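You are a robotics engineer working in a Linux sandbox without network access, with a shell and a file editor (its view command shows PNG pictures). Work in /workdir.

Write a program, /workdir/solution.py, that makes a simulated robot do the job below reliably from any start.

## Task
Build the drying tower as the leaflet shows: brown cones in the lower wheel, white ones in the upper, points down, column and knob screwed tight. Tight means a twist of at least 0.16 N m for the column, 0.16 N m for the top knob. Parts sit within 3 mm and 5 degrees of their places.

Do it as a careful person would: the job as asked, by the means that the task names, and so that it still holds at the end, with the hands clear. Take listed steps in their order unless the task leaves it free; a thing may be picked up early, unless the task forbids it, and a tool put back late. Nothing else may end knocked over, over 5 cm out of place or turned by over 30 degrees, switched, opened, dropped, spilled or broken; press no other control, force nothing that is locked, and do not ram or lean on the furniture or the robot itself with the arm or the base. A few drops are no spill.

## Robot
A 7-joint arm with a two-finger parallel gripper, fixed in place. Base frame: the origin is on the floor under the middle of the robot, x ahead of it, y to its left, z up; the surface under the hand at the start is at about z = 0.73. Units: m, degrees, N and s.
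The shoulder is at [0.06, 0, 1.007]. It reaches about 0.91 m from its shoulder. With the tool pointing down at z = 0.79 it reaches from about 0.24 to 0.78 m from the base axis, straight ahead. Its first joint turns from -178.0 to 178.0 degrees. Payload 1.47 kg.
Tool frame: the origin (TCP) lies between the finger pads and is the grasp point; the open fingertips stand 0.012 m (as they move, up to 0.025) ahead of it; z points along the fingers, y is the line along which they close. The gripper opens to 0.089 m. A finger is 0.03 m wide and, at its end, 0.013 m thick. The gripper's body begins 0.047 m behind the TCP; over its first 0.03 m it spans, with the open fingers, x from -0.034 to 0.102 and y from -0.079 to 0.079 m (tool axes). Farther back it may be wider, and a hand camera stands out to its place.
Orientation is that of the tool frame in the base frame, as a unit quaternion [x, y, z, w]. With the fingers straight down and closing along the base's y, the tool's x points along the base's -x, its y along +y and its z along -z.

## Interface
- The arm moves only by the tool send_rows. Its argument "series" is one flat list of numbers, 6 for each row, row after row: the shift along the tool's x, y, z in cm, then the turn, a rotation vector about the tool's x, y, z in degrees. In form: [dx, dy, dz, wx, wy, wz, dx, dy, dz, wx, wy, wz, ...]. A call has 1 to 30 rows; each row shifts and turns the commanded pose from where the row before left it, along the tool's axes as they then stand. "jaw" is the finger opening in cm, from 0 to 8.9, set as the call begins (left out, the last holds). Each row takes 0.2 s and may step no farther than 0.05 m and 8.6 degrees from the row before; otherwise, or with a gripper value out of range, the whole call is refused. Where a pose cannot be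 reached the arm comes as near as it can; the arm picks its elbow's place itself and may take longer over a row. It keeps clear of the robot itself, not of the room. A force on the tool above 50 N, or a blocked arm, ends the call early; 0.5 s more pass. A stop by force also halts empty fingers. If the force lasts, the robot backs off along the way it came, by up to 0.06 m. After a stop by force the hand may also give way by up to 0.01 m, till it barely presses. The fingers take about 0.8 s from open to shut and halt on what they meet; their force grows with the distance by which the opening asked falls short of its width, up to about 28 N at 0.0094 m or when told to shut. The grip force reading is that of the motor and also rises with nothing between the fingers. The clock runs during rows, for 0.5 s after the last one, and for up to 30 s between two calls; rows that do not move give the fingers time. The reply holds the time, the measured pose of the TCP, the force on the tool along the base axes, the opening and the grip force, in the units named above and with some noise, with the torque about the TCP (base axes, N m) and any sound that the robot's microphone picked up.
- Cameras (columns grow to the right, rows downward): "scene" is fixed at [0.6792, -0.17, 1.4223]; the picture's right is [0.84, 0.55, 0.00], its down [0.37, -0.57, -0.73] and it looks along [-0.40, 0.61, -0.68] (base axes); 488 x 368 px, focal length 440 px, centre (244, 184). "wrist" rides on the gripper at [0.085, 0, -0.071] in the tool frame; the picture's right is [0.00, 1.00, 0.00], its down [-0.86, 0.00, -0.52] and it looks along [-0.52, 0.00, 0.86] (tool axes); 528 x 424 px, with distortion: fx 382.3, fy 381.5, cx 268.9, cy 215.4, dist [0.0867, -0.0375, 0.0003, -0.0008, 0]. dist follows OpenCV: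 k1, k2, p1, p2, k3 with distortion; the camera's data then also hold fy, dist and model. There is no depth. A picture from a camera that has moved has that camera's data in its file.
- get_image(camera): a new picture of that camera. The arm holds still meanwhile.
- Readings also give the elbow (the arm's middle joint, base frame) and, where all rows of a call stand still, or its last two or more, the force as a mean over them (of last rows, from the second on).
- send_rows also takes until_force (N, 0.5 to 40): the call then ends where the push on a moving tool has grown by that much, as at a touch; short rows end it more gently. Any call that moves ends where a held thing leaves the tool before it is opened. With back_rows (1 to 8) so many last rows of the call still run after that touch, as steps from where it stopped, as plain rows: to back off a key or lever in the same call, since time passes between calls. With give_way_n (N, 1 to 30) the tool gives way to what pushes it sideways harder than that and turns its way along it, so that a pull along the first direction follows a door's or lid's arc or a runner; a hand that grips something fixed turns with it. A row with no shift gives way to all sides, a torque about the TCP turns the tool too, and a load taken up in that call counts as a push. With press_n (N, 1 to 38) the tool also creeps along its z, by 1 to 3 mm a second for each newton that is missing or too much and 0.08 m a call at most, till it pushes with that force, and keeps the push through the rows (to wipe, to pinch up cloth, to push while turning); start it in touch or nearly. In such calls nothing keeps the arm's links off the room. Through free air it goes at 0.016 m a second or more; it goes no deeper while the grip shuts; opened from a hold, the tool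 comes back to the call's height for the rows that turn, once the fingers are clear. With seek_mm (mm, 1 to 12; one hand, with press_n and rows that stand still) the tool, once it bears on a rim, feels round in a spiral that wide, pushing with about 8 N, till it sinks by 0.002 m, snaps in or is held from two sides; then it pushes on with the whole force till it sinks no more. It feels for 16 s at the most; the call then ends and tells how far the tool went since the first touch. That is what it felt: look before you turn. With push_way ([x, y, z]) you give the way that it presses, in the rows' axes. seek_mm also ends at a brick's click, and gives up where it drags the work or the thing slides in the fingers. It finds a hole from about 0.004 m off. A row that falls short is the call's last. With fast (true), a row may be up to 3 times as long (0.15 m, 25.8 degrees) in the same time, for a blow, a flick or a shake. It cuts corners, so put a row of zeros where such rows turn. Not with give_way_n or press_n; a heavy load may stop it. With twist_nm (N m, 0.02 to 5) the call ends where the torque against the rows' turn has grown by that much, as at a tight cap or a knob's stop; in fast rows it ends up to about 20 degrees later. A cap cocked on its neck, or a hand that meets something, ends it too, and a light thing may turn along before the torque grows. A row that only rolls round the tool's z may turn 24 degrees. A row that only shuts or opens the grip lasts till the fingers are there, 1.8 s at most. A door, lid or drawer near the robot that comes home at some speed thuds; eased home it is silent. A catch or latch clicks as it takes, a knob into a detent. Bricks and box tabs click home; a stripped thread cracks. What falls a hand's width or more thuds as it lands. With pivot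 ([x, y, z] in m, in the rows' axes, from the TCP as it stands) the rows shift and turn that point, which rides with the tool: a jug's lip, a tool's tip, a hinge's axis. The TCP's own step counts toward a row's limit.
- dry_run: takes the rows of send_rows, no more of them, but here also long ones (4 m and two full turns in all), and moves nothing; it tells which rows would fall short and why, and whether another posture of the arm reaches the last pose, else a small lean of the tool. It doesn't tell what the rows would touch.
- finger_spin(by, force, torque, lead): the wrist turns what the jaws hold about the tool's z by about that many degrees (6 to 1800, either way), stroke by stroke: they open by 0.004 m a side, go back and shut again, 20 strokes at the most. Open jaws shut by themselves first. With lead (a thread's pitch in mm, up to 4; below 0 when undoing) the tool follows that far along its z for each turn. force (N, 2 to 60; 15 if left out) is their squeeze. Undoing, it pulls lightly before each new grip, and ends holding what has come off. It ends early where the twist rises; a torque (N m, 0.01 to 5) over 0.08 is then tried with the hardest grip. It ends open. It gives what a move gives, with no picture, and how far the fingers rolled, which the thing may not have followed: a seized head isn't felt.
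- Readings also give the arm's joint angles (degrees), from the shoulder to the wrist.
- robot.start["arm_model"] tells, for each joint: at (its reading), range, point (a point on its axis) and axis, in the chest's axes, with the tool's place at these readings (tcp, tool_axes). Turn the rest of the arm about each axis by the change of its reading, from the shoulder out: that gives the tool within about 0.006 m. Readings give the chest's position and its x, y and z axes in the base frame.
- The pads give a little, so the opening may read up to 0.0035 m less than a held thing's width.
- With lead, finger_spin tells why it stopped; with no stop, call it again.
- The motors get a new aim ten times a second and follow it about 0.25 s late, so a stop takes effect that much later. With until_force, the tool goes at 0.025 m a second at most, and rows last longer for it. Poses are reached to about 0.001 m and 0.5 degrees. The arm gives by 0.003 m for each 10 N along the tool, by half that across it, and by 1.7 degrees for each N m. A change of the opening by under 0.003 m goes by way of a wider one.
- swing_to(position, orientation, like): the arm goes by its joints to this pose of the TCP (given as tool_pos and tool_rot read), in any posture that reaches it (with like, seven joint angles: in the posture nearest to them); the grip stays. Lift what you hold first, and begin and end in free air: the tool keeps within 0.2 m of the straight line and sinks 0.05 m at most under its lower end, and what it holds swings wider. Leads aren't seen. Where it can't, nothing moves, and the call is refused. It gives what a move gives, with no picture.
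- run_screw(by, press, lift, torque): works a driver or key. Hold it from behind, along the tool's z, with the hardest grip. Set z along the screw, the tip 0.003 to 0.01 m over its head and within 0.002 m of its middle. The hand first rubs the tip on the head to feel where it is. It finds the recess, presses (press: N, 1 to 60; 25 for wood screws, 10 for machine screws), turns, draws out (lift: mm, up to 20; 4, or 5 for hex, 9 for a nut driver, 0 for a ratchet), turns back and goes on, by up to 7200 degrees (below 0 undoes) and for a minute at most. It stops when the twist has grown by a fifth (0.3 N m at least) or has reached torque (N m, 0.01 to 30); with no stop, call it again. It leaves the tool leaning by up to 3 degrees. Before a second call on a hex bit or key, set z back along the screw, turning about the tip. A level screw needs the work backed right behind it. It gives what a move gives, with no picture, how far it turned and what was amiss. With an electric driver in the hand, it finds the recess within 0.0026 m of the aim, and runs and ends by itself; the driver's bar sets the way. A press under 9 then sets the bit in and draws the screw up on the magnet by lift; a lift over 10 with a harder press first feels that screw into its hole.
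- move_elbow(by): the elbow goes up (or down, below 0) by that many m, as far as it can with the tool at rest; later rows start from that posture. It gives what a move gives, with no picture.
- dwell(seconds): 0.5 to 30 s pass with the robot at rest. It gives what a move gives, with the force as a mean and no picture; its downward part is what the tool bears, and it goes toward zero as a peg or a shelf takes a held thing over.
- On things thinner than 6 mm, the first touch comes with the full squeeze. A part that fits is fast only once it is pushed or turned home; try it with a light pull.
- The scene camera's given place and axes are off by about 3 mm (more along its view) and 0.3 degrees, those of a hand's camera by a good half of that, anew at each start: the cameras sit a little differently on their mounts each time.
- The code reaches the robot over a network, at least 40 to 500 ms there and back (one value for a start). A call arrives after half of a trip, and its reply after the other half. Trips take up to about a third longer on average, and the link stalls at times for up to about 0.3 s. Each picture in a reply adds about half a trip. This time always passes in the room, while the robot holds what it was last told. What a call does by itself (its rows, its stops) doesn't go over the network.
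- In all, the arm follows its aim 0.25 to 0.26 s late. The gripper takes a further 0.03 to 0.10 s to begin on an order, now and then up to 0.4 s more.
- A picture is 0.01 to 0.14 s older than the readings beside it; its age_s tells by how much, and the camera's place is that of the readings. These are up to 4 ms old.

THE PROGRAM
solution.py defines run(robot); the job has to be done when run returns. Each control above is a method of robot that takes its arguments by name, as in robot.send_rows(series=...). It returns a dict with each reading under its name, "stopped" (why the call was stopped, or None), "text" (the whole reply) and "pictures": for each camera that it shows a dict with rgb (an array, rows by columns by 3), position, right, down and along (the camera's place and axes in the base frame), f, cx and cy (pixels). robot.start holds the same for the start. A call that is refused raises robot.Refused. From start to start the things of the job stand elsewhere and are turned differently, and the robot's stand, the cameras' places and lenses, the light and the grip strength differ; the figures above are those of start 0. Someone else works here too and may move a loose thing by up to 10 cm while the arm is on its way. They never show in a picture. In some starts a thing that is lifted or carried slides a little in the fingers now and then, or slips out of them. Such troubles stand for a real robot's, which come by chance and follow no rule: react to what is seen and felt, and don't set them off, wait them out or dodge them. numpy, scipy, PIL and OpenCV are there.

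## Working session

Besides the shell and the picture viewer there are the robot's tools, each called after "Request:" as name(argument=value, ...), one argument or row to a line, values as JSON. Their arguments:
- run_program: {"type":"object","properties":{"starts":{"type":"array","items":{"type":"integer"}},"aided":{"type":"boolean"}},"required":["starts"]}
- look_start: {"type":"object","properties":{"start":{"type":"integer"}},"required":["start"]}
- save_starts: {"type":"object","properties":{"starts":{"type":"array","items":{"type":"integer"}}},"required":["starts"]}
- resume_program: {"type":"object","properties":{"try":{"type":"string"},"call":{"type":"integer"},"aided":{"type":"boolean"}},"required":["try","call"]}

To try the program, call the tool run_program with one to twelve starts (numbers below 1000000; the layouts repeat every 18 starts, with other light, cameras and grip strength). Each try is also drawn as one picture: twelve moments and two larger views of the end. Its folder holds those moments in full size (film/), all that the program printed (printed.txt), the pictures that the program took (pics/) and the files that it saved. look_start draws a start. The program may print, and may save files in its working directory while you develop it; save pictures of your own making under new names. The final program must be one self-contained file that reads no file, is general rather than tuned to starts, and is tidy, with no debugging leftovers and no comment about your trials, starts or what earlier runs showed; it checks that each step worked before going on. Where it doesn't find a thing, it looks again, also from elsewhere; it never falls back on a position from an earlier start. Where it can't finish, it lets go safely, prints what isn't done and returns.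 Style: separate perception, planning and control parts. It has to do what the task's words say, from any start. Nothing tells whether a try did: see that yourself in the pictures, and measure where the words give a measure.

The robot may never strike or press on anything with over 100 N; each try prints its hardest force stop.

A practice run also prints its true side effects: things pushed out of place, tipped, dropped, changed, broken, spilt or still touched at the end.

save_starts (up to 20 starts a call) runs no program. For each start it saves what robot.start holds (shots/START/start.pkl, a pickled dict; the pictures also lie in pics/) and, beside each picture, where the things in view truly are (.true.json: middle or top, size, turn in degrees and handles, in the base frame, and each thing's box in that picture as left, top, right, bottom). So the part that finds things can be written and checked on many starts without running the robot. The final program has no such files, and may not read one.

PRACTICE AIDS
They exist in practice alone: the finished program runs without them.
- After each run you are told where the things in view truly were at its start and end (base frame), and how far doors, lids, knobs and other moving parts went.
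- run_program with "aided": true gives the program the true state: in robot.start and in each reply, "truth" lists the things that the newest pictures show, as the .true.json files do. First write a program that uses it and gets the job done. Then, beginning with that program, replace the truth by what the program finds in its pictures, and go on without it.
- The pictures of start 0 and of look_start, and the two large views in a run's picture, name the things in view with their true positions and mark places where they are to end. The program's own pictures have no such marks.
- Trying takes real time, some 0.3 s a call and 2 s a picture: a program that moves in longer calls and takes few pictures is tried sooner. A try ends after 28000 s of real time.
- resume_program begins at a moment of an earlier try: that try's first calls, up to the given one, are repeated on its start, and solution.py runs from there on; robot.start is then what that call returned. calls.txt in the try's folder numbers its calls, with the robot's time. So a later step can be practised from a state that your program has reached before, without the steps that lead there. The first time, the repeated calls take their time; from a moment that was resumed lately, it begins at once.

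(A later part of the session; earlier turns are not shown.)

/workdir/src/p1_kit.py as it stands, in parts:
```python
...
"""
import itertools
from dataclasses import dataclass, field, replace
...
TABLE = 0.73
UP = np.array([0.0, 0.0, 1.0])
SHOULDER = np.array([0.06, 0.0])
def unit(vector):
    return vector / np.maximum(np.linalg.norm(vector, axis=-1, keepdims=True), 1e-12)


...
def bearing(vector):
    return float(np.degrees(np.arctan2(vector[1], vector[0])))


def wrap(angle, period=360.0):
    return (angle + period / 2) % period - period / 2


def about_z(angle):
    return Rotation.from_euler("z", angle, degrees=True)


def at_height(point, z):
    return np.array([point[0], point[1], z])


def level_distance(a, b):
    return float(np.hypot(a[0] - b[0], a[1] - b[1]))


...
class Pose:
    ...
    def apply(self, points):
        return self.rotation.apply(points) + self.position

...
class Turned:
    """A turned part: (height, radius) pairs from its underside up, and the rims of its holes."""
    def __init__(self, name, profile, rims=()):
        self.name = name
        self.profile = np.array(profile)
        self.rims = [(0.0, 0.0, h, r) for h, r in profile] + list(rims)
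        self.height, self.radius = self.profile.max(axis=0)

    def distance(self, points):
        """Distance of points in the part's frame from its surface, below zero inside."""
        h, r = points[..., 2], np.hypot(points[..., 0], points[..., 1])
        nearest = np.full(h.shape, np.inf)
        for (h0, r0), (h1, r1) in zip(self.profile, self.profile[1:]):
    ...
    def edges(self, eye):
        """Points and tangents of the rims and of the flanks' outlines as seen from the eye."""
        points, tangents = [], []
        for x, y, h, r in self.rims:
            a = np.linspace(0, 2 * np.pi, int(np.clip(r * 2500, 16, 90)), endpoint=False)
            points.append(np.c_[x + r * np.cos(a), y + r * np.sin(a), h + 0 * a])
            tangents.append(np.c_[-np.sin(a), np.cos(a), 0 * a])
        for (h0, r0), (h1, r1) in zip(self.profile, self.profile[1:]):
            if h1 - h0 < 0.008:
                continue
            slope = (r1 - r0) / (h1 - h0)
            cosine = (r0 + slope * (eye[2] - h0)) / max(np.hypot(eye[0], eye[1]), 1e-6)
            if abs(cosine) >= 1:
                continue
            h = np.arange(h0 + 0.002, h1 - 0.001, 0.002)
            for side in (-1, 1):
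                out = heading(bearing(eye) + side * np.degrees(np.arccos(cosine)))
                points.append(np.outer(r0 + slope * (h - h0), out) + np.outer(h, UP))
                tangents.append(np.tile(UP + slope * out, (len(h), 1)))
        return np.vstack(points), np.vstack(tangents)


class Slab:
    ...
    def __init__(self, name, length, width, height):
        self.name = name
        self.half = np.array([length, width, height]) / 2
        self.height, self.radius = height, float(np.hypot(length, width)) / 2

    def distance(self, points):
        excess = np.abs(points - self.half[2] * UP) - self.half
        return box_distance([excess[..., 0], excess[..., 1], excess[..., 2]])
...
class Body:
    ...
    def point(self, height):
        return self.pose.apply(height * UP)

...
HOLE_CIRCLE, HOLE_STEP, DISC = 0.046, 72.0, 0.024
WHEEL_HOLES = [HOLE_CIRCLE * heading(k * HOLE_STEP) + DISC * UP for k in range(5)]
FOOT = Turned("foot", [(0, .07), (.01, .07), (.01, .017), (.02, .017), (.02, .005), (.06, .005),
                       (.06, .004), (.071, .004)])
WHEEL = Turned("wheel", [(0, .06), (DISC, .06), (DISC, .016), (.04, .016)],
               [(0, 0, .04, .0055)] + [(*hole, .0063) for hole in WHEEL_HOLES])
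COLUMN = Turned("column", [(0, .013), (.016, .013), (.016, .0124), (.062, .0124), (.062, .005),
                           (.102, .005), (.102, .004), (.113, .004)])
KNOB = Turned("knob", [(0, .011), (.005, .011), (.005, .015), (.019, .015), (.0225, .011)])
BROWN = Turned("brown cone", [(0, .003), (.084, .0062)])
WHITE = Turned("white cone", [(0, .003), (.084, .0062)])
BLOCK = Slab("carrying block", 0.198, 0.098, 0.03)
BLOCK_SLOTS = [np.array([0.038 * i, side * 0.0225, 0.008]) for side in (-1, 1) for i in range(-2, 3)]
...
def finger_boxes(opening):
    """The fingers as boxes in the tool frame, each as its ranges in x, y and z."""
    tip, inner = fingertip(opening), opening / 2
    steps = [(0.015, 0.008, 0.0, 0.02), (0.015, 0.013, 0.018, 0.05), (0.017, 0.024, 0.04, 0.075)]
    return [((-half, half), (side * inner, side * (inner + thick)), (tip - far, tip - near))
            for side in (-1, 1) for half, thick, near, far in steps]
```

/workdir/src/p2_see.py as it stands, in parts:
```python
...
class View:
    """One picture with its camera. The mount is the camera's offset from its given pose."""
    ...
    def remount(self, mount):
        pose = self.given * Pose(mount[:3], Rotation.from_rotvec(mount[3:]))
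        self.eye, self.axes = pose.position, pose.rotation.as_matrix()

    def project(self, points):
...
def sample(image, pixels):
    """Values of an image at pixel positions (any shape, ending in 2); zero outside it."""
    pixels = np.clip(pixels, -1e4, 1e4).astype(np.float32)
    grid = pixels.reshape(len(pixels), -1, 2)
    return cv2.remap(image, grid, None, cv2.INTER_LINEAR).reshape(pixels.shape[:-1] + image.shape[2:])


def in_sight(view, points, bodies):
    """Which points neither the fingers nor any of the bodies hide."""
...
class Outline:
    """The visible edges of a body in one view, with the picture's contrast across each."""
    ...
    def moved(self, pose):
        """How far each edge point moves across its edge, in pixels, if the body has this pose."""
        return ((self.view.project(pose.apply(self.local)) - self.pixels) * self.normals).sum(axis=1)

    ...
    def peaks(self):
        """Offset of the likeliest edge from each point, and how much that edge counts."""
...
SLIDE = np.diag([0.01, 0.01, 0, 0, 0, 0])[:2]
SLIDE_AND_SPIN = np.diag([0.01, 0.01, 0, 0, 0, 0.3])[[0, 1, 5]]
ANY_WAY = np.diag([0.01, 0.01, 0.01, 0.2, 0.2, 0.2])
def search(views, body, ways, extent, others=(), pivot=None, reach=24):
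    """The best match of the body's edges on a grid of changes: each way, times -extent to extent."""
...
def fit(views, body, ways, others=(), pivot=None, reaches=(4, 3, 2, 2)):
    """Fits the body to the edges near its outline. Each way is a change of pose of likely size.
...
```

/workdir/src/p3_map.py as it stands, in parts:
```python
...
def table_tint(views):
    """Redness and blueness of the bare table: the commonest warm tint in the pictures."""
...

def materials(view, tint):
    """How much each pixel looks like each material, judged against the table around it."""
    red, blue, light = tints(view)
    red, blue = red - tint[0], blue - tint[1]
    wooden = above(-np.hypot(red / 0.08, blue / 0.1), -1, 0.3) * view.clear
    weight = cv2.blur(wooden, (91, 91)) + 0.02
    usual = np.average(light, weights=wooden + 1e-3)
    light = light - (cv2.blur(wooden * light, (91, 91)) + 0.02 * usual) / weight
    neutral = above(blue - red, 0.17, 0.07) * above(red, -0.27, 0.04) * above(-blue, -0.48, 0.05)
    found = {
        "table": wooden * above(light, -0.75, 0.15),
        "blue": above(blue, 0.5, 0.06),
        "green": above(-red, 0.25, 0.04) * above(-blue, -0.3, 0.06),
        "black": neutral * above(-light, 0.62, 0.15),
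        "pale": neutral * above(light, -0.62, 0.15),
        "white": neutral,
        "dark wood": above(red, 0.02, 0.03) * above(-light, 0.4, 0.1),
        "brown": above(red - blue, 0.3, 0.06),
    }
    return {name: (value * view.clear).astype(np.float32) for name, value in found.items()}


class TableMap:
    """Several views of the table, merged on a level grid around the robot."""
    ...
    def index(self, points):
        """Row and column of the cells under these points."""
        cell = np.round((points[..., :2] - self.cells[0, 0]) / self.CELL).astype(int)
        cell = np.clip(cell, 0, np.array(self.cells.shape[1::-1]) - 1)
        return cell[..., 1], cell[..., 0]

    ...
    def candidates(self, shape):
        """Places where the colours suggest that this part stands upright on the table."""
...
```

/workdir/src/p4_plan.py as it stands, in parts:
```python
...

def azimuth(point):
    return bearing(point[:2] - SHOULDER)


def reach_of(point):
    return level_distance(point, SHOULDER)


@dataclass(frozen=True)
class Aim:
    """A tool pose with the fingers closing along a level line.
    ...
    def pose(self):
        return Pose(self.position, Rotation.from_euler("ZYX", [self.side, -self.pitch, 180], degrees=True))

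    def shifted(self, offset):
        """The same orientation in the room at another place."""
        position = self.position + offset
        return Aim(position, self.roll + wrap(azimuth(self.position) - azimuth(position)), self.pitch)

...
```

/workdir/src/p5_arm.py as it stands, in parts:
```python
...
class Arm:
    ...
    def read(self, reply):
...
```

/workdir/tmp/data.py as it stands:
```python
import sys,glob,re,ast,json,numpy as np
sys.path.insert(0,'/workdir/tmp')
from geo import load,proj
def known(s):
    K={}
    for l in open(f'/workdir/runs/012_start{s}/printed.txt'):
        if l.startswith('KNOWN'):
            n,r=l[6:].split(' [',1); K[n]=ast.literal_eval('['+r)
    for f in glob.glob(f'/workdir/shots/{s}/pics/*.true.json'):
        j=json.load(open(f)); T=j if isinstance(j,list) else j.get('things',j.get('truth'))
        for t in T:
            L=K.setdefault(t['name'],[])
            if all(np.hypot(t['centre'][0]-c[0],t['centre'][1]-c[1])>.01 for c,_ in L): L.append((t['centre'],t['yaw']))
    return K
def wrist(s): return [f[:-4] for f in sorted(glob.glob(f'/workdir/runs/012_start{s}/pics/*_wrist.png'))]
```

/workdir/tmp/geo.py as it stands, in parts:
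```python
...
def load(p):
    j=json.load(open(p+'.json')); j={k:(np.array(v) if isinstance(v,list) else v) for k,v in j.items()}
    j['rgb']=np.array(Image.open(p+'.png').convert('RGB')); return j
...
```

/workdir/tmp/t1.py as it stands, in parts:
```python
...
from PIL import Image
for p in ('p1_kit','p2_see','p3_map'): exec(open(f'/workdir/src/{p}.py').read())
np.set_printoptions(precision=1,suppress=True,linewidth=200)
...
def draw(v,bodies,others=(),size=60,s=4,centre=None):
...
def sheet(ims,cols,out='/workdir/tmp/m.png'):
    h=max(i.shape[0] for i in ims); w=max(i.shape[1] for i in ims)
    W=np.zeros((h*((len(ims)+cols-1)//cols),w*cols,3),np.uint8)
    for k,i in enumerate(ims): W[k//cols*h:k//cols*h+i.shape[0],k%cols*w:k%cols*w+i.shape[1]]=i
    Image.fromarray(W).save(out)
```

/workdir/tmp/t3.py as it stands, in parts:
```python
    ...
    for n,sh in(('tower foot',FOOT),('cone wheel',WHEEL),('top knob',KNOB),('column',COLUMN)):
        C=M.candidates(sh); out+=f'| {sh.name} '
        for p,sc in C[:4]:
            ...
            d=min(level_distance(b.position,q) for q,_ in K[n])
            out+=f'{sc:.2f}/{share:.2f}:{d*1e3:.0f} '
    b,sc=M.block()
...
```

```bash
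cd /workdir; cat >> src/p2_see.py <<'E'


def calibrate(sightings):
    """The hand camera's offset from its given pose, from views of upright bodies on the table.

    Each sighting is a body and the views that show it. Returns None if too few edges were found.
    """
    marks = []
    for number, (body, views) in enumerate(sightings):
        for view in views:
            single = search([view], body, SLIDE, 0.8)
            single, share = fit([view], single, ANY_WAY[[0, 1, 2, 5]])
            outline = Outline(view, single, (), 2)
            if share > 0.35 and len(outline.local) > 60:
                offsets, weights = outline.peaks()
                marks.append((number, view, single.pose.rotation.apply(outline.local), outline.normals,
                              outline.pixels + outline.normals * offsets[:, None], np.sqrt(weights)))
    if len(marks) < 4:
        return None
    scale = np.array([0.003] * 3 + [0.004] * 3)

    def misfit(values):
        errors = [values[:6]]
        for number, view, points, normals, pixels, weights in marks:
            view.remount(values[:6] * scale)
            place = sightings[number][0].position + 0.003 * np.append(values[6 + 2 * number:][:2], 0)
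            errors.append(((view.project(points + place) - pixels) * normals).sum(axis=1) * weights)
        return np.concatenate(errors)

    return least_squares(misfit, np.zeros(6 + 2 * len(sightings)), loss="soft_l1", f_scale=0.5).x[:6] * scale
E
sed -i "s/'p3_map')/'p3_map','p4_plan')/" tmp/t1.py
cat >> tmp/t1.py <<'E'
S13=[18,19,21,23,25,27,28,31,32,33,34,35]
def run13(s,mount=np.zeros(6)):
    j=json.load(open(f'/workdir/runs/013_start{s}/log.json')); fs=sorted(glob.glob(f'/workdir/runs/013_start{s}/pics/*_wrist.png'))[1:]
    V={}
    for f,l in zip(fs,j['log']): V.setdefault(l['tag'],[]).append(View(load(f[:-4]),mount,Pose(np.array(l['pos']),Rotation.from_quat(l['rot'])),l['opening']))
    return V,j['K']
def tb(t,sh,z=.73): return Body(sh,Pose(at_height(t['centre'],z),about_z(t['yaw'])))
E
cat > tmp/t4.py <<'E'
exec(open('/workdir/tmp/t1.py').read())
import pickle
np.set_printoptions(precision=2)
mounts={}
for s in S13:
    V,K=run13(s); t0=time.time()
    foot=tb(K['tower foot'][0],FOOT)
    m=calibrate([(foot,V['foot']+V['survey'])]+[(tb(t,WHEEL),V['survey']+V['foot']) for t in K['cone wheel']])
    mounts[s]=m; V,K=run13(s,m)
    es=[(fit([v],foot,SLIDE)[0].position-foot.position)[:2]*1e3 for v in V['foot']]
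    print(s,m[:3]*1e3,np.degrees(m[3:]),'foot',np.mean(es,0),np.std(es,0),round(time.time()-t0,1))
pickle.dump(mounts,open('/workdir/tmp/mounts.pkl','wb'))
E
python3 tmp/t4.py
```

```text
18 [-0.07  0.11 -1.35] [-0.09  0.07 -0.24] foot [-0.57  0.07] [0.1  0.09] 1.2
19 [-1.   -3.14 -0.5 ] [0.05 0.12 0.15] foot [0.19 0.13] [0.06 0.06] 1.0
21 [3.31 1.6  3.08] [-0.03  0.02 -0.15] foot [-1.13 -0.44] [0.06 0.13] 1.2
23 [-0.11 -0.07  0.85] [-0.26 -0.11  0.14] foot [1.05 0.43] [0.1  0.09] 1.2
25 [ 0.43  0.47 -0.9 ] [-0.07  0.11  0.1 ] foot [0.22 0.46] [0.08 0.04] 1.1
27 [ 2.1  -0.07 -1.11] [ 0.06  0.25 -0.18] foot [ 0.96 -0.34] [0.11 0.07] 1.1
28 [-1.46  1.27 -1.44] [-0.13  0.24  0.01] foot [ 0.06 -0.58] [0.08 0.14] 1.2
31 [0.42 1.17 3.68] [-0.13 -0.12  0.02] foot [-0.02 -0.04] [0.07 0.09] 1.2
32 [-0.17 -2.64  2.47] [ 0.16 -0.12 -0.02] foot [ 0.83 -1.13] [0.09 0.15] 1.1
33 [-0.1   1.35 -3.07] [-0.06  0.07  0.06] foot [0.76 0.54] [0.36 0.48] 1.0
34 [ 1.85 -1.09 -1.25] [ 0.09 -0.02  0.1 ] foot [0.19 1.15] [0.08 0.1 ] 1.0
35 [ 0.41 -0.13 -1.18] [ 0.2   0.07 -0.17] foot [-0.96 -0.22] [0.08 0.06] 1.1
```

```bash
cd /workdir; cat > tmp/t5.py <<'E'
exec(open('/workdir/tmp/t1.py').read())
import pickle
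np.set_printoptions(precision=1)
mounts=pickle.load(open('/workdir/tmp/mounts.pkl','rb')); ims=[]
for s in S13:
    V,K=run13(s,mounts[s]); out=f'{s}'
    blk=[tb(K['carrying block'][0],BLOCK)] if 'carrying block' in K else []
    for n,tag,sh,z in(('tower foot','foot',FOOT,.73),('cone wheel',None,WHEEL,.73),('column',None,COLUMN,.73),('top knob',None,KNOB,.73),('brown cone',None,BROWN,.738),('white cone',None,WHITE,.738)):
        vs=V.get(tag or n)
        if not vs: continue
        t=min(K[n],key=lambda t:level_distance(t['centre'],vs[0].tool.position)); b0=tb(t,sh,z)
        b=search(vs,b0,SLIDE,.6,blk); b,share=fit(vs,b,SLIDE_AND_SPIN if sh is WHEEL else SLIDE,blk)
        single=[v.tool.rotation.inv().apply(fit([v],b,SLIDE,blk)[0].position-b.position)[:2]*1e3 for v in vs]
        out+=f' | {sh.name[:5]} {(b.position-b0.position)[:2]*1e3} {share:.2f} {np.mean(single,0)}'
        if s in(27,33): ims.append(draw(vs[0],[b],blk,size=130,s=2) if sh in(WHEEL,FOOT) else draw(vs[0],[b],blk,size=65,s=4) )
    print(out)
sheet(ims[:9],3)
E
python3 tmp/t5.py
```

```text
18 | foot [-0.6  0.1] 0.67 [-0.1  0. ] | wheel [-0.2 -0.3] 0.86 [ 0. -0.] | colum [-0.8  0.6] 0.57 [-0.8 -0. ] | knob [-0.9  0.5] 0.46 [0.4 0. ] | brown [-0.4 -0. ] 0.70 [-0.8  0. ] | white [-0.4  0.1] 0.87 [-0.4  0. ]
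19 | foot [0.2 0.1] 0.68 [-0.1  0. ] | wheel [0.7 0.6] 0.84 [ 0.  -0.1] | colum [0.5 1.2] 0.61 [-0.6  0. ] | knob [0.6 0.8] 0.42 [ 0.  -0.2] | brown [0.1 0.5] 0.68 [-1.1 -0.1] | white [0.2 1. ] 0.84 [-0.5 -0. ]
21 | foot [-1.1 -0.4] 0.67 [0. 0.] | wheel [-0.7 -0.3] 0.81 [-0.2 -0. ] | colum [-0.5  0.5] 0.58 [-0.6 -0.1] | knob [-0.8  0.6] 0.49 [0.2 0.1] | brown [-1.4 -0. ] 0.72 [-0.9 -0. ] | white [-0.9 -0. ] 0.88 [-0.1 -0. ]
23 | foot [1.  0.4] 0.66 [-0. -0.] | wheel [0.5 0.1] 0.79 [-0.1 -0.1] | colum [1.  0.3] 0.59 [-0.7 -0. ] | brown [0.8 0.4] 0.75 [-0.7 -0. ] | white [0.8 0.3] 0.89 [-0.2  0. ]
25 | foot [0.2 0.5] 0.66 [-0. -0.] | wheel [0.1 0.5] 0.82 [-0.1 -0. ] | colum [0.1 0.7] 0.59 [-0.7  0. ] | knob [-0.1  0.3] 0.50 [ 0.1 -0.1] | brown [-0.1  0.7] 0.70 [-0.5  0. ] | white [0.5 0.2] 0.89 [-0.3 -0. ]
27 | foot [ 1.  -0.3] 0.65 [0. 0.] | wheel [0.6 0.1] 0.80 [-0.1 -0. ] | colum [0.2 0.3] 0.58 [-0.5  0. ] | knob [0.8 0.3] 0.47 [ 0.3 -0.1] | brown [0.2 0.4] 0.75 [-0.6 -0. ] | white [ 0.8 -0.4] 0.95 [0.3 0. ]
28 | foot [ 0.1 -0.6] 0.64 [ 0. -0.] | wheel [-0.3 -0.4] 0.85 [ 0.1 -0. ] | colum [-0.3 -0.2] 0.60 [-0.3 -0. ] | knob [-0.1 -0.5] 0.48 [ 0.2 -0.2] | brown [0.1 0.3] 0.76 [-0.8  0. ] | white [-0.   0.4] 0.92 [-0.2 -0. ]
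31 | foot [-0.  -0.1] 0.68 [-0. -0.] | wheel [ 0.  -0.1] 0.86 [-0.  -0.1] | colum [-0.4 -0.5] 0.58 [-0.6 -0. ] | knob [ 0.2 -0.7] 0.50 [-0.3 -0.1] | brown [-0.3 -0.1] 0.74 [-0.9  0. ] | white [ 0.3 -0.3] 0.84 [-0.4  0. ]
32 | foot [ 0.8 -1.1] 0.63 [0.1 0. ] | wheel [ 1.  -0.4] 0.82 [ 0. -0.] | knob [ 1.3 -1. ] 0.46 [-0.3 -0. ] | brown [ 0.5 -0.8] 0.64 [-0.7 -0. ] | white [ 0.9 -0.9] 0.91 [0.1 0. ]
33 | foot [0.8 0.7] 0.61 [-0.6  0.1] | wheel [0.4 0.7] 0.83 [-0.2  0.1] | knob [0.7 0.6] 0.50 [ 0.1 -0.1] | brown [0.4 1.2] 0.69 [-1.3  0. ] | white [-0.2  0.1] 0.90 [-0.6 -0. ]
34 | foot [0.2 1.1] 0.71 [-0. -0.] | wheel [0.  0.7] 0.82 [-0.1  0. ] | colum [0.7 1. ] 0.70 [-0.1 -0. ] | knob [0.  1.4] 0.51 [-0.   0.2] | brown [-0.4  1.1] 0.75 [-0.7  0. ] | white [-0.2  0.8] 0.88 [-0.5  0. ]
35 | foot [-1.  -0.2] 0.67 [ 0.1 -0. ] | wheel [-0.7 -0.4] 0.82 [ 0. -0.] | colum [-0.6 -0.5] 0.60 [-0.6  0. ] | knob [-0.4  0.3] 0.45 [-0.  -0.1] | brown [-0.8 -0.7] 0.65 [-0.2  0. ] | white [-0.8 -0.6] 0.87 [-0.1 -0. ]
```

View /workdir/tmp/m.png

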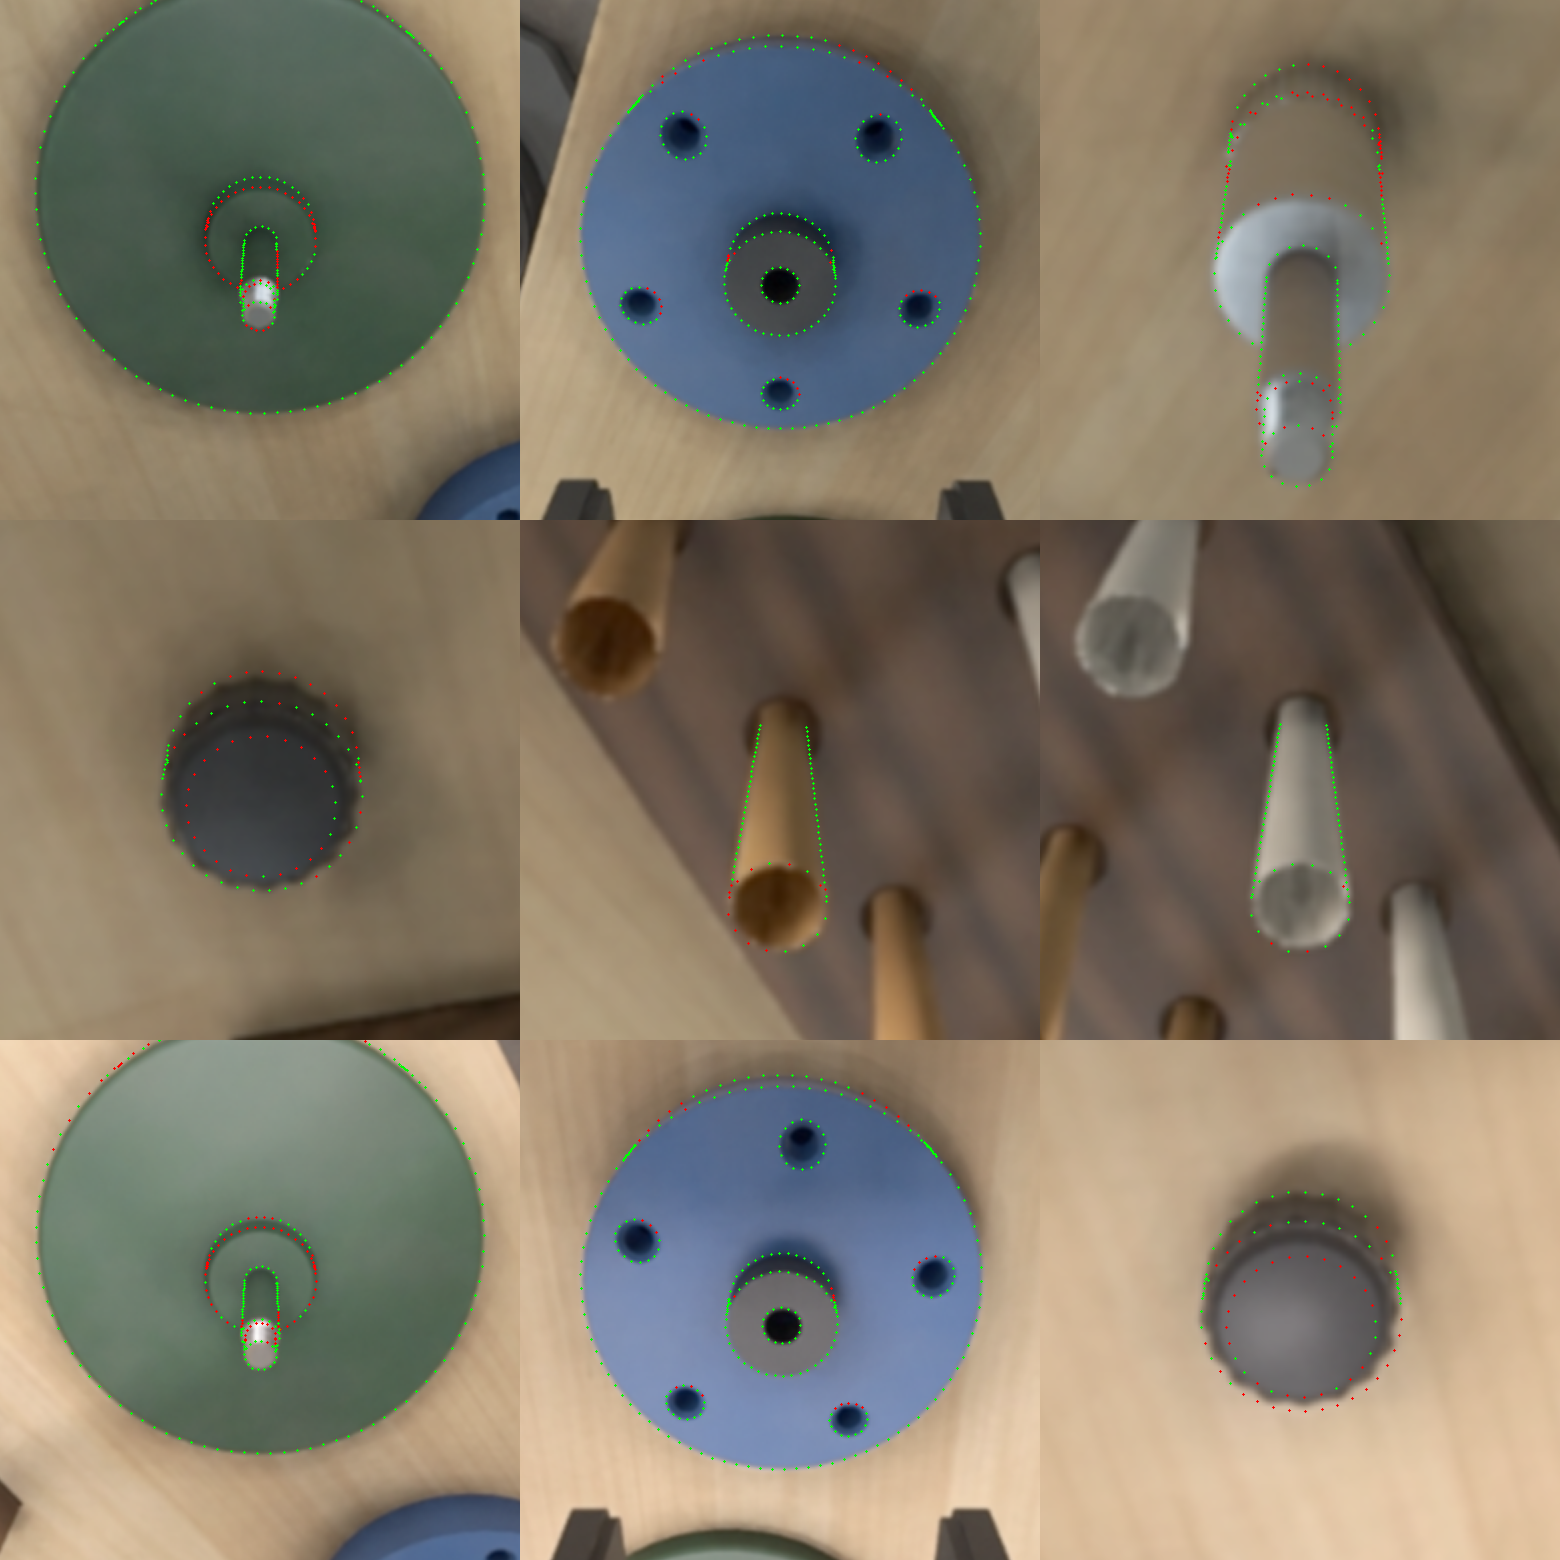

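```bash
cd /workdir; cat > tmp/t6.py <<'E'
exec(open('/workdir/tmp/t1.py').read())
import pickle
np.set_printoptions(precision=2)
mounts=pickle.load(open('/workdir/tmp/mounts.pkl','rb'))
D={s:run13(s,mounts[s]) for s in S13}
class Rim:
    def __init__(s,sh,h,r,x=0): s.sh=sh;s.h=h;s.r=r;s.x=x; s.height=sh.height; s.radius=sh.radius
    def distance(s,p): return s.sh.distance(p)+.0012
    def edges(s,eye):
        a=np.linspace(0,2*np.pi,48,endpoint=False); return np.c_[s.x+s.r*np.cos(a),s.r*np.sin(a),s.h+0*a],np.c_[-np.sin(a),np.cos(a),0*a]
for n,tag,sh,z in(('tower foot','foot',FOOT,.73),('cone wheel',None,WHEEL,.73),('column',None,COLUMN,.73),('top knob',None,KNOB,.73),('brown cone',None,BROWN,.738),('white cone',None,WHITE,.738)):
    B=[]
    for s in S13:
        V,K=D[s]; vs=V.get(tag or n)
        if not vs: continue
        blk=[tb(K['carrying block'][0],BLOCK)] if 'carrying block' in K else []
        t=min(K[n],key=lambda t:level_distance(t['centre'],vs[0].tool.position)); b0=tb(t,sh,z)
        b=search(vs,b0,SLIDE,.6,blk); b,share=fit(vs,b,SLIDE_AND_SPIN if sh is WHEEL else SLIDE,blk); B.append((vs,b,blk))
    for x,y,h,r in sh.rims:
        if y!=0: continue
        A=[];O=[];W=[]
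        for vs,b,blk in B:
            for v in vs:
                o=Outline(v,Body(Rim(sh,h,r,x),b.pose),blk,3)
                if not len(o.local): continue
                off,w=o.peaks(); loc=o.local.copy()
                dz=o.moved(b.pose.shifted(.001*UP)); o.local=loc+.001*unit((loc-[x,0,0])*[1,1,0]); dr=o.moved(b.pose)
                A.append(np.c_[dz,dr]);O.append(off);W.append(w)
        if not A: continue
        A=np.vstack(A);O=np.concatenate(O);W=np.concatenate(W)
        r_=least_squares(lambda p:np.r_[np.sqrt(W)*(A@p-O),p],[0,0],loss='cauchy',f_scale=.5)
        print(sh.name,x,h,r,'dh,dr',r_.x,'n',len(O),'w',W.mean().round(2),'inl',np.mean(W*(abs(A@r_.x-O)<1)).round(2))
E
python3 tmp/t6.py
```

```text
foot 0.0 0 0.07 dh,dr [7.54 0.17] n 955 w 0.95 inl 0.88
foot 0.0 0.01 0.07 dh,dr [-0.08  0.1 ] n 2304 w 0.97 inl 0.91
foot 0.0 0.01 0.017 dh,dr [0.94 0.2 ] n 1444 w 0.92 inl 0.69
foot 0.0 0.02 0.017 dh,dr [ 0.16 -0.94] n 2115 w 0.81 inl 0.7
foot 0.0 0.02 0.005 dh,dr [1.28 0.15] n 1702 w 0.92 inl 0.85
foot 0.0 0.06 0.005 dh,dr [-1.16 -0.05] n 1910 w 0.94 inl 0.76
foot 0.0 0.06 0.004 dh,dr [-1.22  0.89] n 1767 w 0.95 inl 0.74
foot 0.0 0.071 0.004 dh,dr [-1.05 -0.13] n 2304 w 0.95 inl 0.69
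wheel 0.0 0 0.06 dh,dr [8.89 0.16] n 395 w 0.92 inl 0.64
wheel 0.0 0.024 0.06 dh,dr [-0.01 -0.13] n 1152 w 0.95 inl 0.9
wheel 0.0 0.024 0.016 dh,dr [1.01 0.14] n 671 w 0.92 inl 0.81
wheel 0.0 0.04 0.016 dh,dr [ 0.15 -0.01] n 1152 w 0.94 inl 0.9
wheel 0 0.04 0.0055 dh,dr [ 0.32 -0.16] n 1152 w 0.99 inl 0.99
wheel 0.046 0.024 0.0063 dh,dr [ 0.9  -0.34] n 1152 w 0.98 inl 0.87
column 0.0 0 0.013 dh,dr [0.74 0.  ] n 586 w 0.85 inl 0.51
column 0.0 0.016 0.013 dh,dr [5.04 0.01] n 612 w 0.83 inl 0.52
column 0.0 0.016 0.0124 dh,dr [3.83 0.21] n 586 w 0.83 inl 0.56
column 0.0 0.062 0.0124 dh,dr [ 0.73 -0.53] n 857 w 0.91 inl 0.75
column 0.0 0.062 0.005 dh,dr [1.44 0.17] n 703 w 0.97 inl 0.83
column 0.0 0.102 0.005 dh,dr [-0.51 -0.15] n 786 w 0.84 inl 0.55
column 0.0 0.102 0.004 dh,dr [0.84 0.53] n 744 w 0.84 inl 0.42
column 0.0 0.113 0.004 dh,dr [-0.44 -0.25] n 960 w 0.9 inl 0.45
knob 0.0 0.005 0.015 dh,dr [2.19 0.05] n 636 w 0.95 inl 0.74
knob 0.0 0.019 0.015 dh,dr [-0.81 -0.34] n 1056 w 0.96 inl 0.69
knob 0.0 0.0225 0.011 dh,dr [0.38 1.29] n 1056 w 0.85 inl 0.63
brown cone 0.0 0.084 0.0062 dh,dr [ 0.46 -0.57] n 1152 w 0.98 inl 0.92
white cone 0.0 0.084 0.0062 dh,dr [ 0.81 -0.31] n 1152 w 0.97 inl 0.71
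```

```bash
cd /workdir; python3 - <<'E'
s=open('src/p1_kit.py').read()
a=s.index('FOOT = Turned'); b=s.index('BLOCK = Slab')
s=s[:a]+'''FOOT = Turned("foot", [(0, .07), (.01, .07), (.01, .016), (.02, .016), (.02, .005), (.059, .005),
                       (.059, .004), (.0705, .004)])
WHEEL = Turned("wheel", [(0, .06), (DISC, .06), (DISC, .016), (.04, .016)],
               [(0, 0, .04, .0054)] + [(*hole, .006) for hole in WHEEL_HOLES])
COLUMN = Turned("column", [(0, .013), (.02, .013), (.02, .012), (.0625, .012), (.0625, .005),
                           (.1015, .005), (.1015, .004), (.1125, .004)])
KNOB = Turned("knob", [(0, .011), (.006, .011), (.006, .0147), (.018, .0147), (.0222, .0127)])
BROWN = Turned("brown cone", [(0, .003), (.084, .006)])
WHITE = Turned("white cone", [(0, .003), (.084, .006)])
'''+s[b:]
s=s.replace('''        self.height, self.radius = self.profile.max(axis=0)
''','''        self.height, self.radius = self.profile.max(axis=0)
        corners = np.vstack([self.profile, [self.height, 0.0]])
        rings = np.vstack([np.linspace(a, b, int(np.linalg.norm(b - a) / 0.007) + 2)
                           for a, b in zip(corners, corners[1:])])
        self.skin = np.vstack([circle(r, h, max(int(r * 900), 6)) for h, r in rings])
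''')
s=s.replace('''            a = np.linspace(0, 2 * np.pi, int(np.clip(r * 2500, 16, 90)), endpoint=False)
            points.append(np.c_[x + r * np.cos(a), y + r * np.sin(a), h + 0 * a])
            tangents.append(np.c_[-np.sin(a), np.cos(a), 0 * a])
''','''            count = int(np.clip(r * 2500, 24, 90))
            points.append(circle(r, h, count) + [x, y, 0.0])
            tangents.append(np.cross(UP, circle(1.0, 0.0, count)))
''')
s=s.replace('''        self.height, self.radius = height, float(np.hypot(length, width)) / 2
''','''        self.height, self.radius = height, float(np.hypot(length, width)) / 2
        x, y = (np.linspace(-half, half, int(half / 0.0035)) for half in self.half[:2])
        self.skin = np.array(list(itertools.product(x, y, [height])))
''')
s=s.replace('''@dataclass(frozen=True)
class Pose:''','''def circle(radius, height, count):
    angles = np.linspace(0, 2 * np.pi, count, endpoint=False)
    return np.c_[radius * np.cos(angles), radius * np.sin(angles), np.full(count, height)]


@dataclass(frozen=True)
class Pose:''')
s=s.replace('''@dataclass
class Body:''','''@dataclass(eq=False)
class Body:''')
s=s.replace('''def wrap(angle''','''def azimuth(point):
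    return bearing(point[:2] - SHOULDER)


def reach_of(point):
    return level_distance(point, SHOULDER)


def wrap(angle''')
s+='''

def hand_boxes(opening):
    """The fingers, their links, the gripper's body, the camera and the wrist."""
    links = opening / 2 + 0.035
    return finger_boxes(opening) + [((-0.018, 0.018), (-links, -opening / 2), (-0.047, -0.03)),
                                    ((-0.018, 0.018), (opening / 2, links), (-0.047, -0.03)),
                                    ((-0.034, 0.034), (-0.079, 0.079), (-0.08, -0.047)),
                                    ((0.03, 0.11), (-0.025, 0.025), (-0.13, -0.047)),
                                    ((-0.05, 0.05), (-0.07, 0.07), (-0.3, -0.08))]
'''
open('src/p1_kit.py','w').write(s)
s=open('src/p4_plan.py').read()
a=s.index('def azimuth'); b=s.index('@dataclass(frozen=True)\nclass Aim')
s=s[:a]+s[b:]
open('src/p4_plan.py','w').write(s)
E
cat >> src/p3_map.py <<'E'


def colour_share(views, tint, body, material, others=()):
    """How much of the body's visible flank looks like the material; None if it is hidden."""
    values = []
    for view in views:
        heights = np.linspace(0.1, 0.85, 16) * body.shape.height
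        points = body.pose.apply(np.outer(heights, UP))
        points = points[in_sight(view, points, others)]
        if len(points):
            values += list(sample(view.materials(tint)[material], view.project(points)))
    return float(np.mean(values)) if len(values) >= 4 else None


CONE_COLOURS = {BROWN: "brown", WHITE: "white"}


def cone_in(views, tint, pose, others):
    """The cone that stands in this pose, or None."""
    shares = {shape: colour_share(views, tint, Body(shape, pose), material, others) or 0.0
              for shape, material in CONE_COLOURS.items()}
    shape = max(shares, key=shares.get)
    return Body(shape, pose) if shares[shape] > 0.5 else None


def spin_to_holes(views, wheel, others=()):
    """The wheel turned so that its holes match those in the pictures."""
    trials = [replace(wheel, pose=Pose(wheel.position, about_z(angle) * wheel.pose.rotation))
              for angle in range(0, int(HOLE_STEP), 3)]
    middles = np.array([trial.pose.apply(WHEEL_HOLES) for trial in trials]).reshape(-1, 3)
    light, count = np.zeros(len(trials)), np.zeros(len(trials))
    for view in views:
        seen = in_sight(view, middles, others).reshape(len(trials), -1)
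        value = np.log(sample(view.image, view.project(middles)).mean(axis=-1) + 4).reshape(seen.shape)
        if seen.any():
            light += ((value - np.median(value[seen])) * seen).sum(axis=1)
            count += seen.sum(axis=1)
    return trials[int(np.argmin(light / (count + 1)))]


def locate(views, body, others=(), extent=0.8):
    """Finds an upright body near its pose. Returns it and the share of its edges that were confirmed."""
    body = search(views, body, SLIDE, extent, others)
    if body.shape is WHEEL:
        body = spin_to_holes(views, fit(views, body, SLIDE, others)[0], others)
    return fit(views, body, SLIDE_AND_SPIN if body.shape in (WHEEL, BLOCK) else SLIDE, others)


def find_upright(table, shape, count, others):
    """Up to so many parts of this shape that stand on the table clear of the others, surest first."""
    found = []
    for place, colour in table.candidates(shape):
        if all(other.distance(place + 0.002 * UP) > shape.radius - 0.008 for other in others):
            body, edges = locate(table.views, Body(shape, Pose(place)), others)
            if colour * edges > 0.2:
                found.append((colour * edges, body))
    best = []
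    for _, body in sorted(found, key=lambda item: -item[0]):
        if all(level_distance(body.position, other.position) > 1.5 * shape.radius for other in best):
            best.append(body)
    return best[:count]


def find_block(table, tint):
    """The carrying block and the cones that stand in it; an empty list if it is not found."""
    pose, score = table.block()
    if score < 0.3:
        return []
    block, _ = locate(table.views, Body(BLOCK, pose))
    slots = [block.pose * Pose(slot) for slot in BLOCK_SLOTS]
    cones = [cone_in(table.views, tint, slot, [block, *(Body(WHITE, s) for s in slots if s is not slot)])
             for slot in slots]
    return [block, *(cone for cone in cones if cone)]


class Surroundings:
    """What the table map tells beyond the known bodies: free room, the front edge, tall things."""

    TALL, LEAN = 0.28, 0.35

    def __init__(self, table, bodies):
        self.table = table
        bare, seen = table.bare()
        floor = np.dstack([table.cells, np.full(bare.shape, TABLE + 0.008)])
        known = np.any([body.distance(floor) < 0.008 for body in bodies], axis=0)
        self.room = cv2.distanceTransform((bare | known).astype(np.uint8), cv2.DIST_L2, 5) * table.CELL
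        unknown = cv2.morphologyEx((seen & ~bare & ~known).astype(np.uint8), cv2.MORPH_OPEN, np.ones((11, 11)))
        radii = np.arange(0.15, table.SPAN, 0.01)
        rays = at_height(SHOULDER, TABLE) + circle(1.0, 0.0, 480)[:, None] * radii[:, None]
        inside = np.all((rays[..., :2] > table.cells[0, 0]) & (rays[..., :2] < table.cells[-1, -1]), axis=-1)
        past_edge = np.cumsum((bare | known)[table.index(rays)] & inside, axis=1) > 2
        tall = past_edge & inside & (unknown[table.index(rays)] > 0)
        points = []
        for height in np.arange(0.0, self.TALL, 0.02):
            solid = (tall & np.roll(tall, int(height * self.LEAN / 0.01), axis=1)).astype(np.uint8)
            points.append(rays[solid > cv2.erode(solid, np.ones((3, 3)))] + height * UP)
        self.tall = np.vstack(points)

    def room_at(self, points):
        """How far the table reaches around these points, apart from the known bodies on it."""
        return self.room[self.table.index(points)]
E
python3 - <<'E'
s=open('/workdir/src/p3_map.py').read()
s=s.replace("def materials(view, tint):","@functools.lru_cache(maxsize=8)\ndef materials(view, tint):").replace("view.materials(tint)[material]","materials(view, tint)[material]")
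open('/workdir/src/p3_map.py','w').write(s)
s=open('/workdir/src/p1_kit.py').read()
s=s.replace("import itertools","import functools\nimport itertools")
open('/workdir/src/p1_kit.py','w').write(s)
E
cat > tmp/t7.py <<'E'
exec(open('/workdir/tmp/t1.py').read())
import pickle
mounts=pickle.load(open('/workdir/tmp/mounts.pkl','rb')); ims=[]
for s in S13:
    V,K=run13(s,mounts[s]); V=V['survey']; t0=time.time()
    tint=table_tint(V); M=TableMap(V,tint); B=find_block(M,tint); out=f'{s} '
    for n,sh,c in(('tower foot',FOOT,1),('cone wheel',WHEEL,2),('top knob',KNOB,1),('column',COLUMN,1)):
        C=M.candidates(sh); out+=f'| {sh.name} '
        for p,sc in C[:c+2]:
            b,share=locate(V,Body(sh,Pose(p)),B); d=min(level_distance(b.position,q['centre']) for q in K[n]); out+=f'{sc:.2f}/{share:.2f}:{d*1e3:.0f} '
        B+=find_upright(M,sh,c,B)
    nm={'foot':'tower foot','wheel':'cone wheel','knob':'top knob'}
    out+=f' n={len(B)} err '+' '.join('%.0f'%(1e3*min([level_distance(b.position,q['centre']) for q in K.get(nm.get(b.shape.name,b.shape.name),[])] or [-1])) for b in B)
    S=Surroundings(M,B)
    print(out,round(time.time()-t0,1),len(S.tall))
    bare,seen=M.bare(); im=np.dstack([bare*90+seen*60]*3).astype(np.uint8)
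    for b in B: im[M.index(b.pose.apply(b.shape.skin))]=(0,255,0)
    im[M.index(S.tall[abs(S.tall[:,2]-.89)<.005])]=(255,255,0); im[M.index(S.tall[S.tall[:,2]<.74])]=(255,0,0)
    ims.append(im[::-1])
sheet(ims,4)
E
python3 tmp/t7.py
```

```text
18 | foot 0.87/0.77:1 | wheel 0.96/0.78:1 0.93/0.81:1 0.24/0.25:790 | knob 0.77/0.81:1 0.44/0.20:480 0.34/0.28:494 | column 0.88/0.70:1 0.41/0.10:493 0.37/0.09:510  n=16 err 1 1 1 1 1 1 1 0 1 1 1 1 1 1 1 1 8.2 3545
19 | foot 0.94/0.64:1 | wheel 0.97/0.55:2 0.93/0.71:1 | knob 0.31/0.77:1 | column 0.82/0.62:1 0.31/0.17:465 0.28/0.23:171  n=16 err 2 2 1 1 2 2 1 1 1 2 2 1 1 2 1 1 8.1 4058
21 | foot 0.95/0.82:1 | wheel 0.97/0.76:1 0.95/0.80:1 0.26/0.17:409 | knob 0.82/0.78:1 0.49/0.35:488 0.36/0.34:369 | column 0.87/0.61:1 0.37/0.09:408 0.37/0.08:299  n=16 err 0 0 1 0 0 1 1 0 0 0 1 1 1 1 1 1 7.7 2659
23 | foot 0.92/0.77:1 | wheel 0.95/0.76:0 0.95/0.73:1 0.28/0.26:992 | knob 0.79/0.79:1 0.45/0.20:714 0.39/0.26:733 | column 0.80/0.64:1 0.38/0.09:570 0.34/0.09:593  n=15 err 1 1 1 1 0 2 1 1 1 1 1 0 1 1 1 8.6 2496
25 | foot 0.93/0.79:1 | wheel 0.95/0.81:1 0.94/0.82:1 0.29/0.30:1070 | knob 0.69/0.77:1 0.46/0.19:388 0.38/0.15:409 | column 0.84/0.58:0 0.42/0.08:199 0.41/0.09:172  n=16 err 1 1 1 1 1 1 1 1 1 1 1 1 1 1 1 0 8.5 2334
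27 | foot 0.97/0.79:1 0.39/0.20:453 | wheel 0.97/0.79:1 0.97/0.79:1 0.22/0.25:1056 | knob 0.80/0.80:1 0.26/0.34:366 0.22/0.33:6 | column 0.99/0.60:1 0.53/0.30:10 0.44/0.17:1153  n=16 err 1 1 1 1 1 1 1 1 1 1 1 1 1 1 1 1 9.4 6807
28 | foot 0.96/0.82:0 0.24/0.13:394 0.23/0.43:422 | wheel 0.96/0.89:0 0.94/0.77:0 0.29/0.36:900 0.20/0.14:817 | knob 0.75/0.79:1 0.27/0.26:343 0.25/0.26:344 | column 0.84/0.64:0 0.43/0.09:275 0.38/0.10:271  n=16 err 1 1 0 0 1 1 1 0 1 1 1 0 0 0 1 0 8.9 3922
31 | foot 0.94/0.83:1 0.39/0.28:433 0.30/0.20:423 | wheel 0.93/0.81:0 0.92/0.92:0 0.20/0.20:947 | knob 0.72/0.86:0 0.50/0.36:204 0.26/0.25:188 | column 0.80/0.69:0 0.38/0.18:541 0.37/0.13:360  n=15 err 0 1 1 0 1 1 1 0 0 1 1 0 0 0 0 8.7 3496
32 | foot 0.94/0.82:1 | wheel 0.97/0.77:1 0.95/0.76:1 0.32/0.25:442 0.24/0.24:919 | knob 0.76/0.78:1 | column 0.76/0.51:1 0.45/0.40:9 0.37/0.07:240  n=16 err 1 2 1 1 1 1 1 1 1 1 1 1 1 1 1 1 8.2 2016
33 | foot 0.95/0.81:1 | wheel 0.97/0.83:1 0.95/0.81:1 0.27/0.22:859 0.24/0.31:367 | knob 0.77/0.84:1 0.26/0.85:1 0.21/0.31:6 | column 0.83/0.63:0 0.53/0.30:17 0.28/0.10:804  n=16 err 1 1 0 1 1 1 1 1 0 1 0 1 1 1 1 0 8.0 2026
34 | foot 0.98/0.71:2 | wheel 0.97/0.86:2 0.93/0.80:2 0.26/0.16:490 | knob 0.82/0.79:2 0.25/0.19:417 0.24/0.31:16 | column 0.94/0.71:2 0.30/0.39:13 0.29/0.10:320  n=16 err 2 2 2 2 2 2 2 2 2 2 2 2 2 2 2 2 7.7 3939
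35 | foot 0.94/0.74:1 | wheel 0.95/0.56:1 0.93/0.71:2 0.30/0.30:489 0.22/0.24:927 | knob 0.80/0.80:1 | column 0.82/0.49:3 0.46/0.24:706 0.40/0.18:384  n=14 err 1 1 1 1 1 2 1 2 2 1 2 1 1 3 8.1 1214
```

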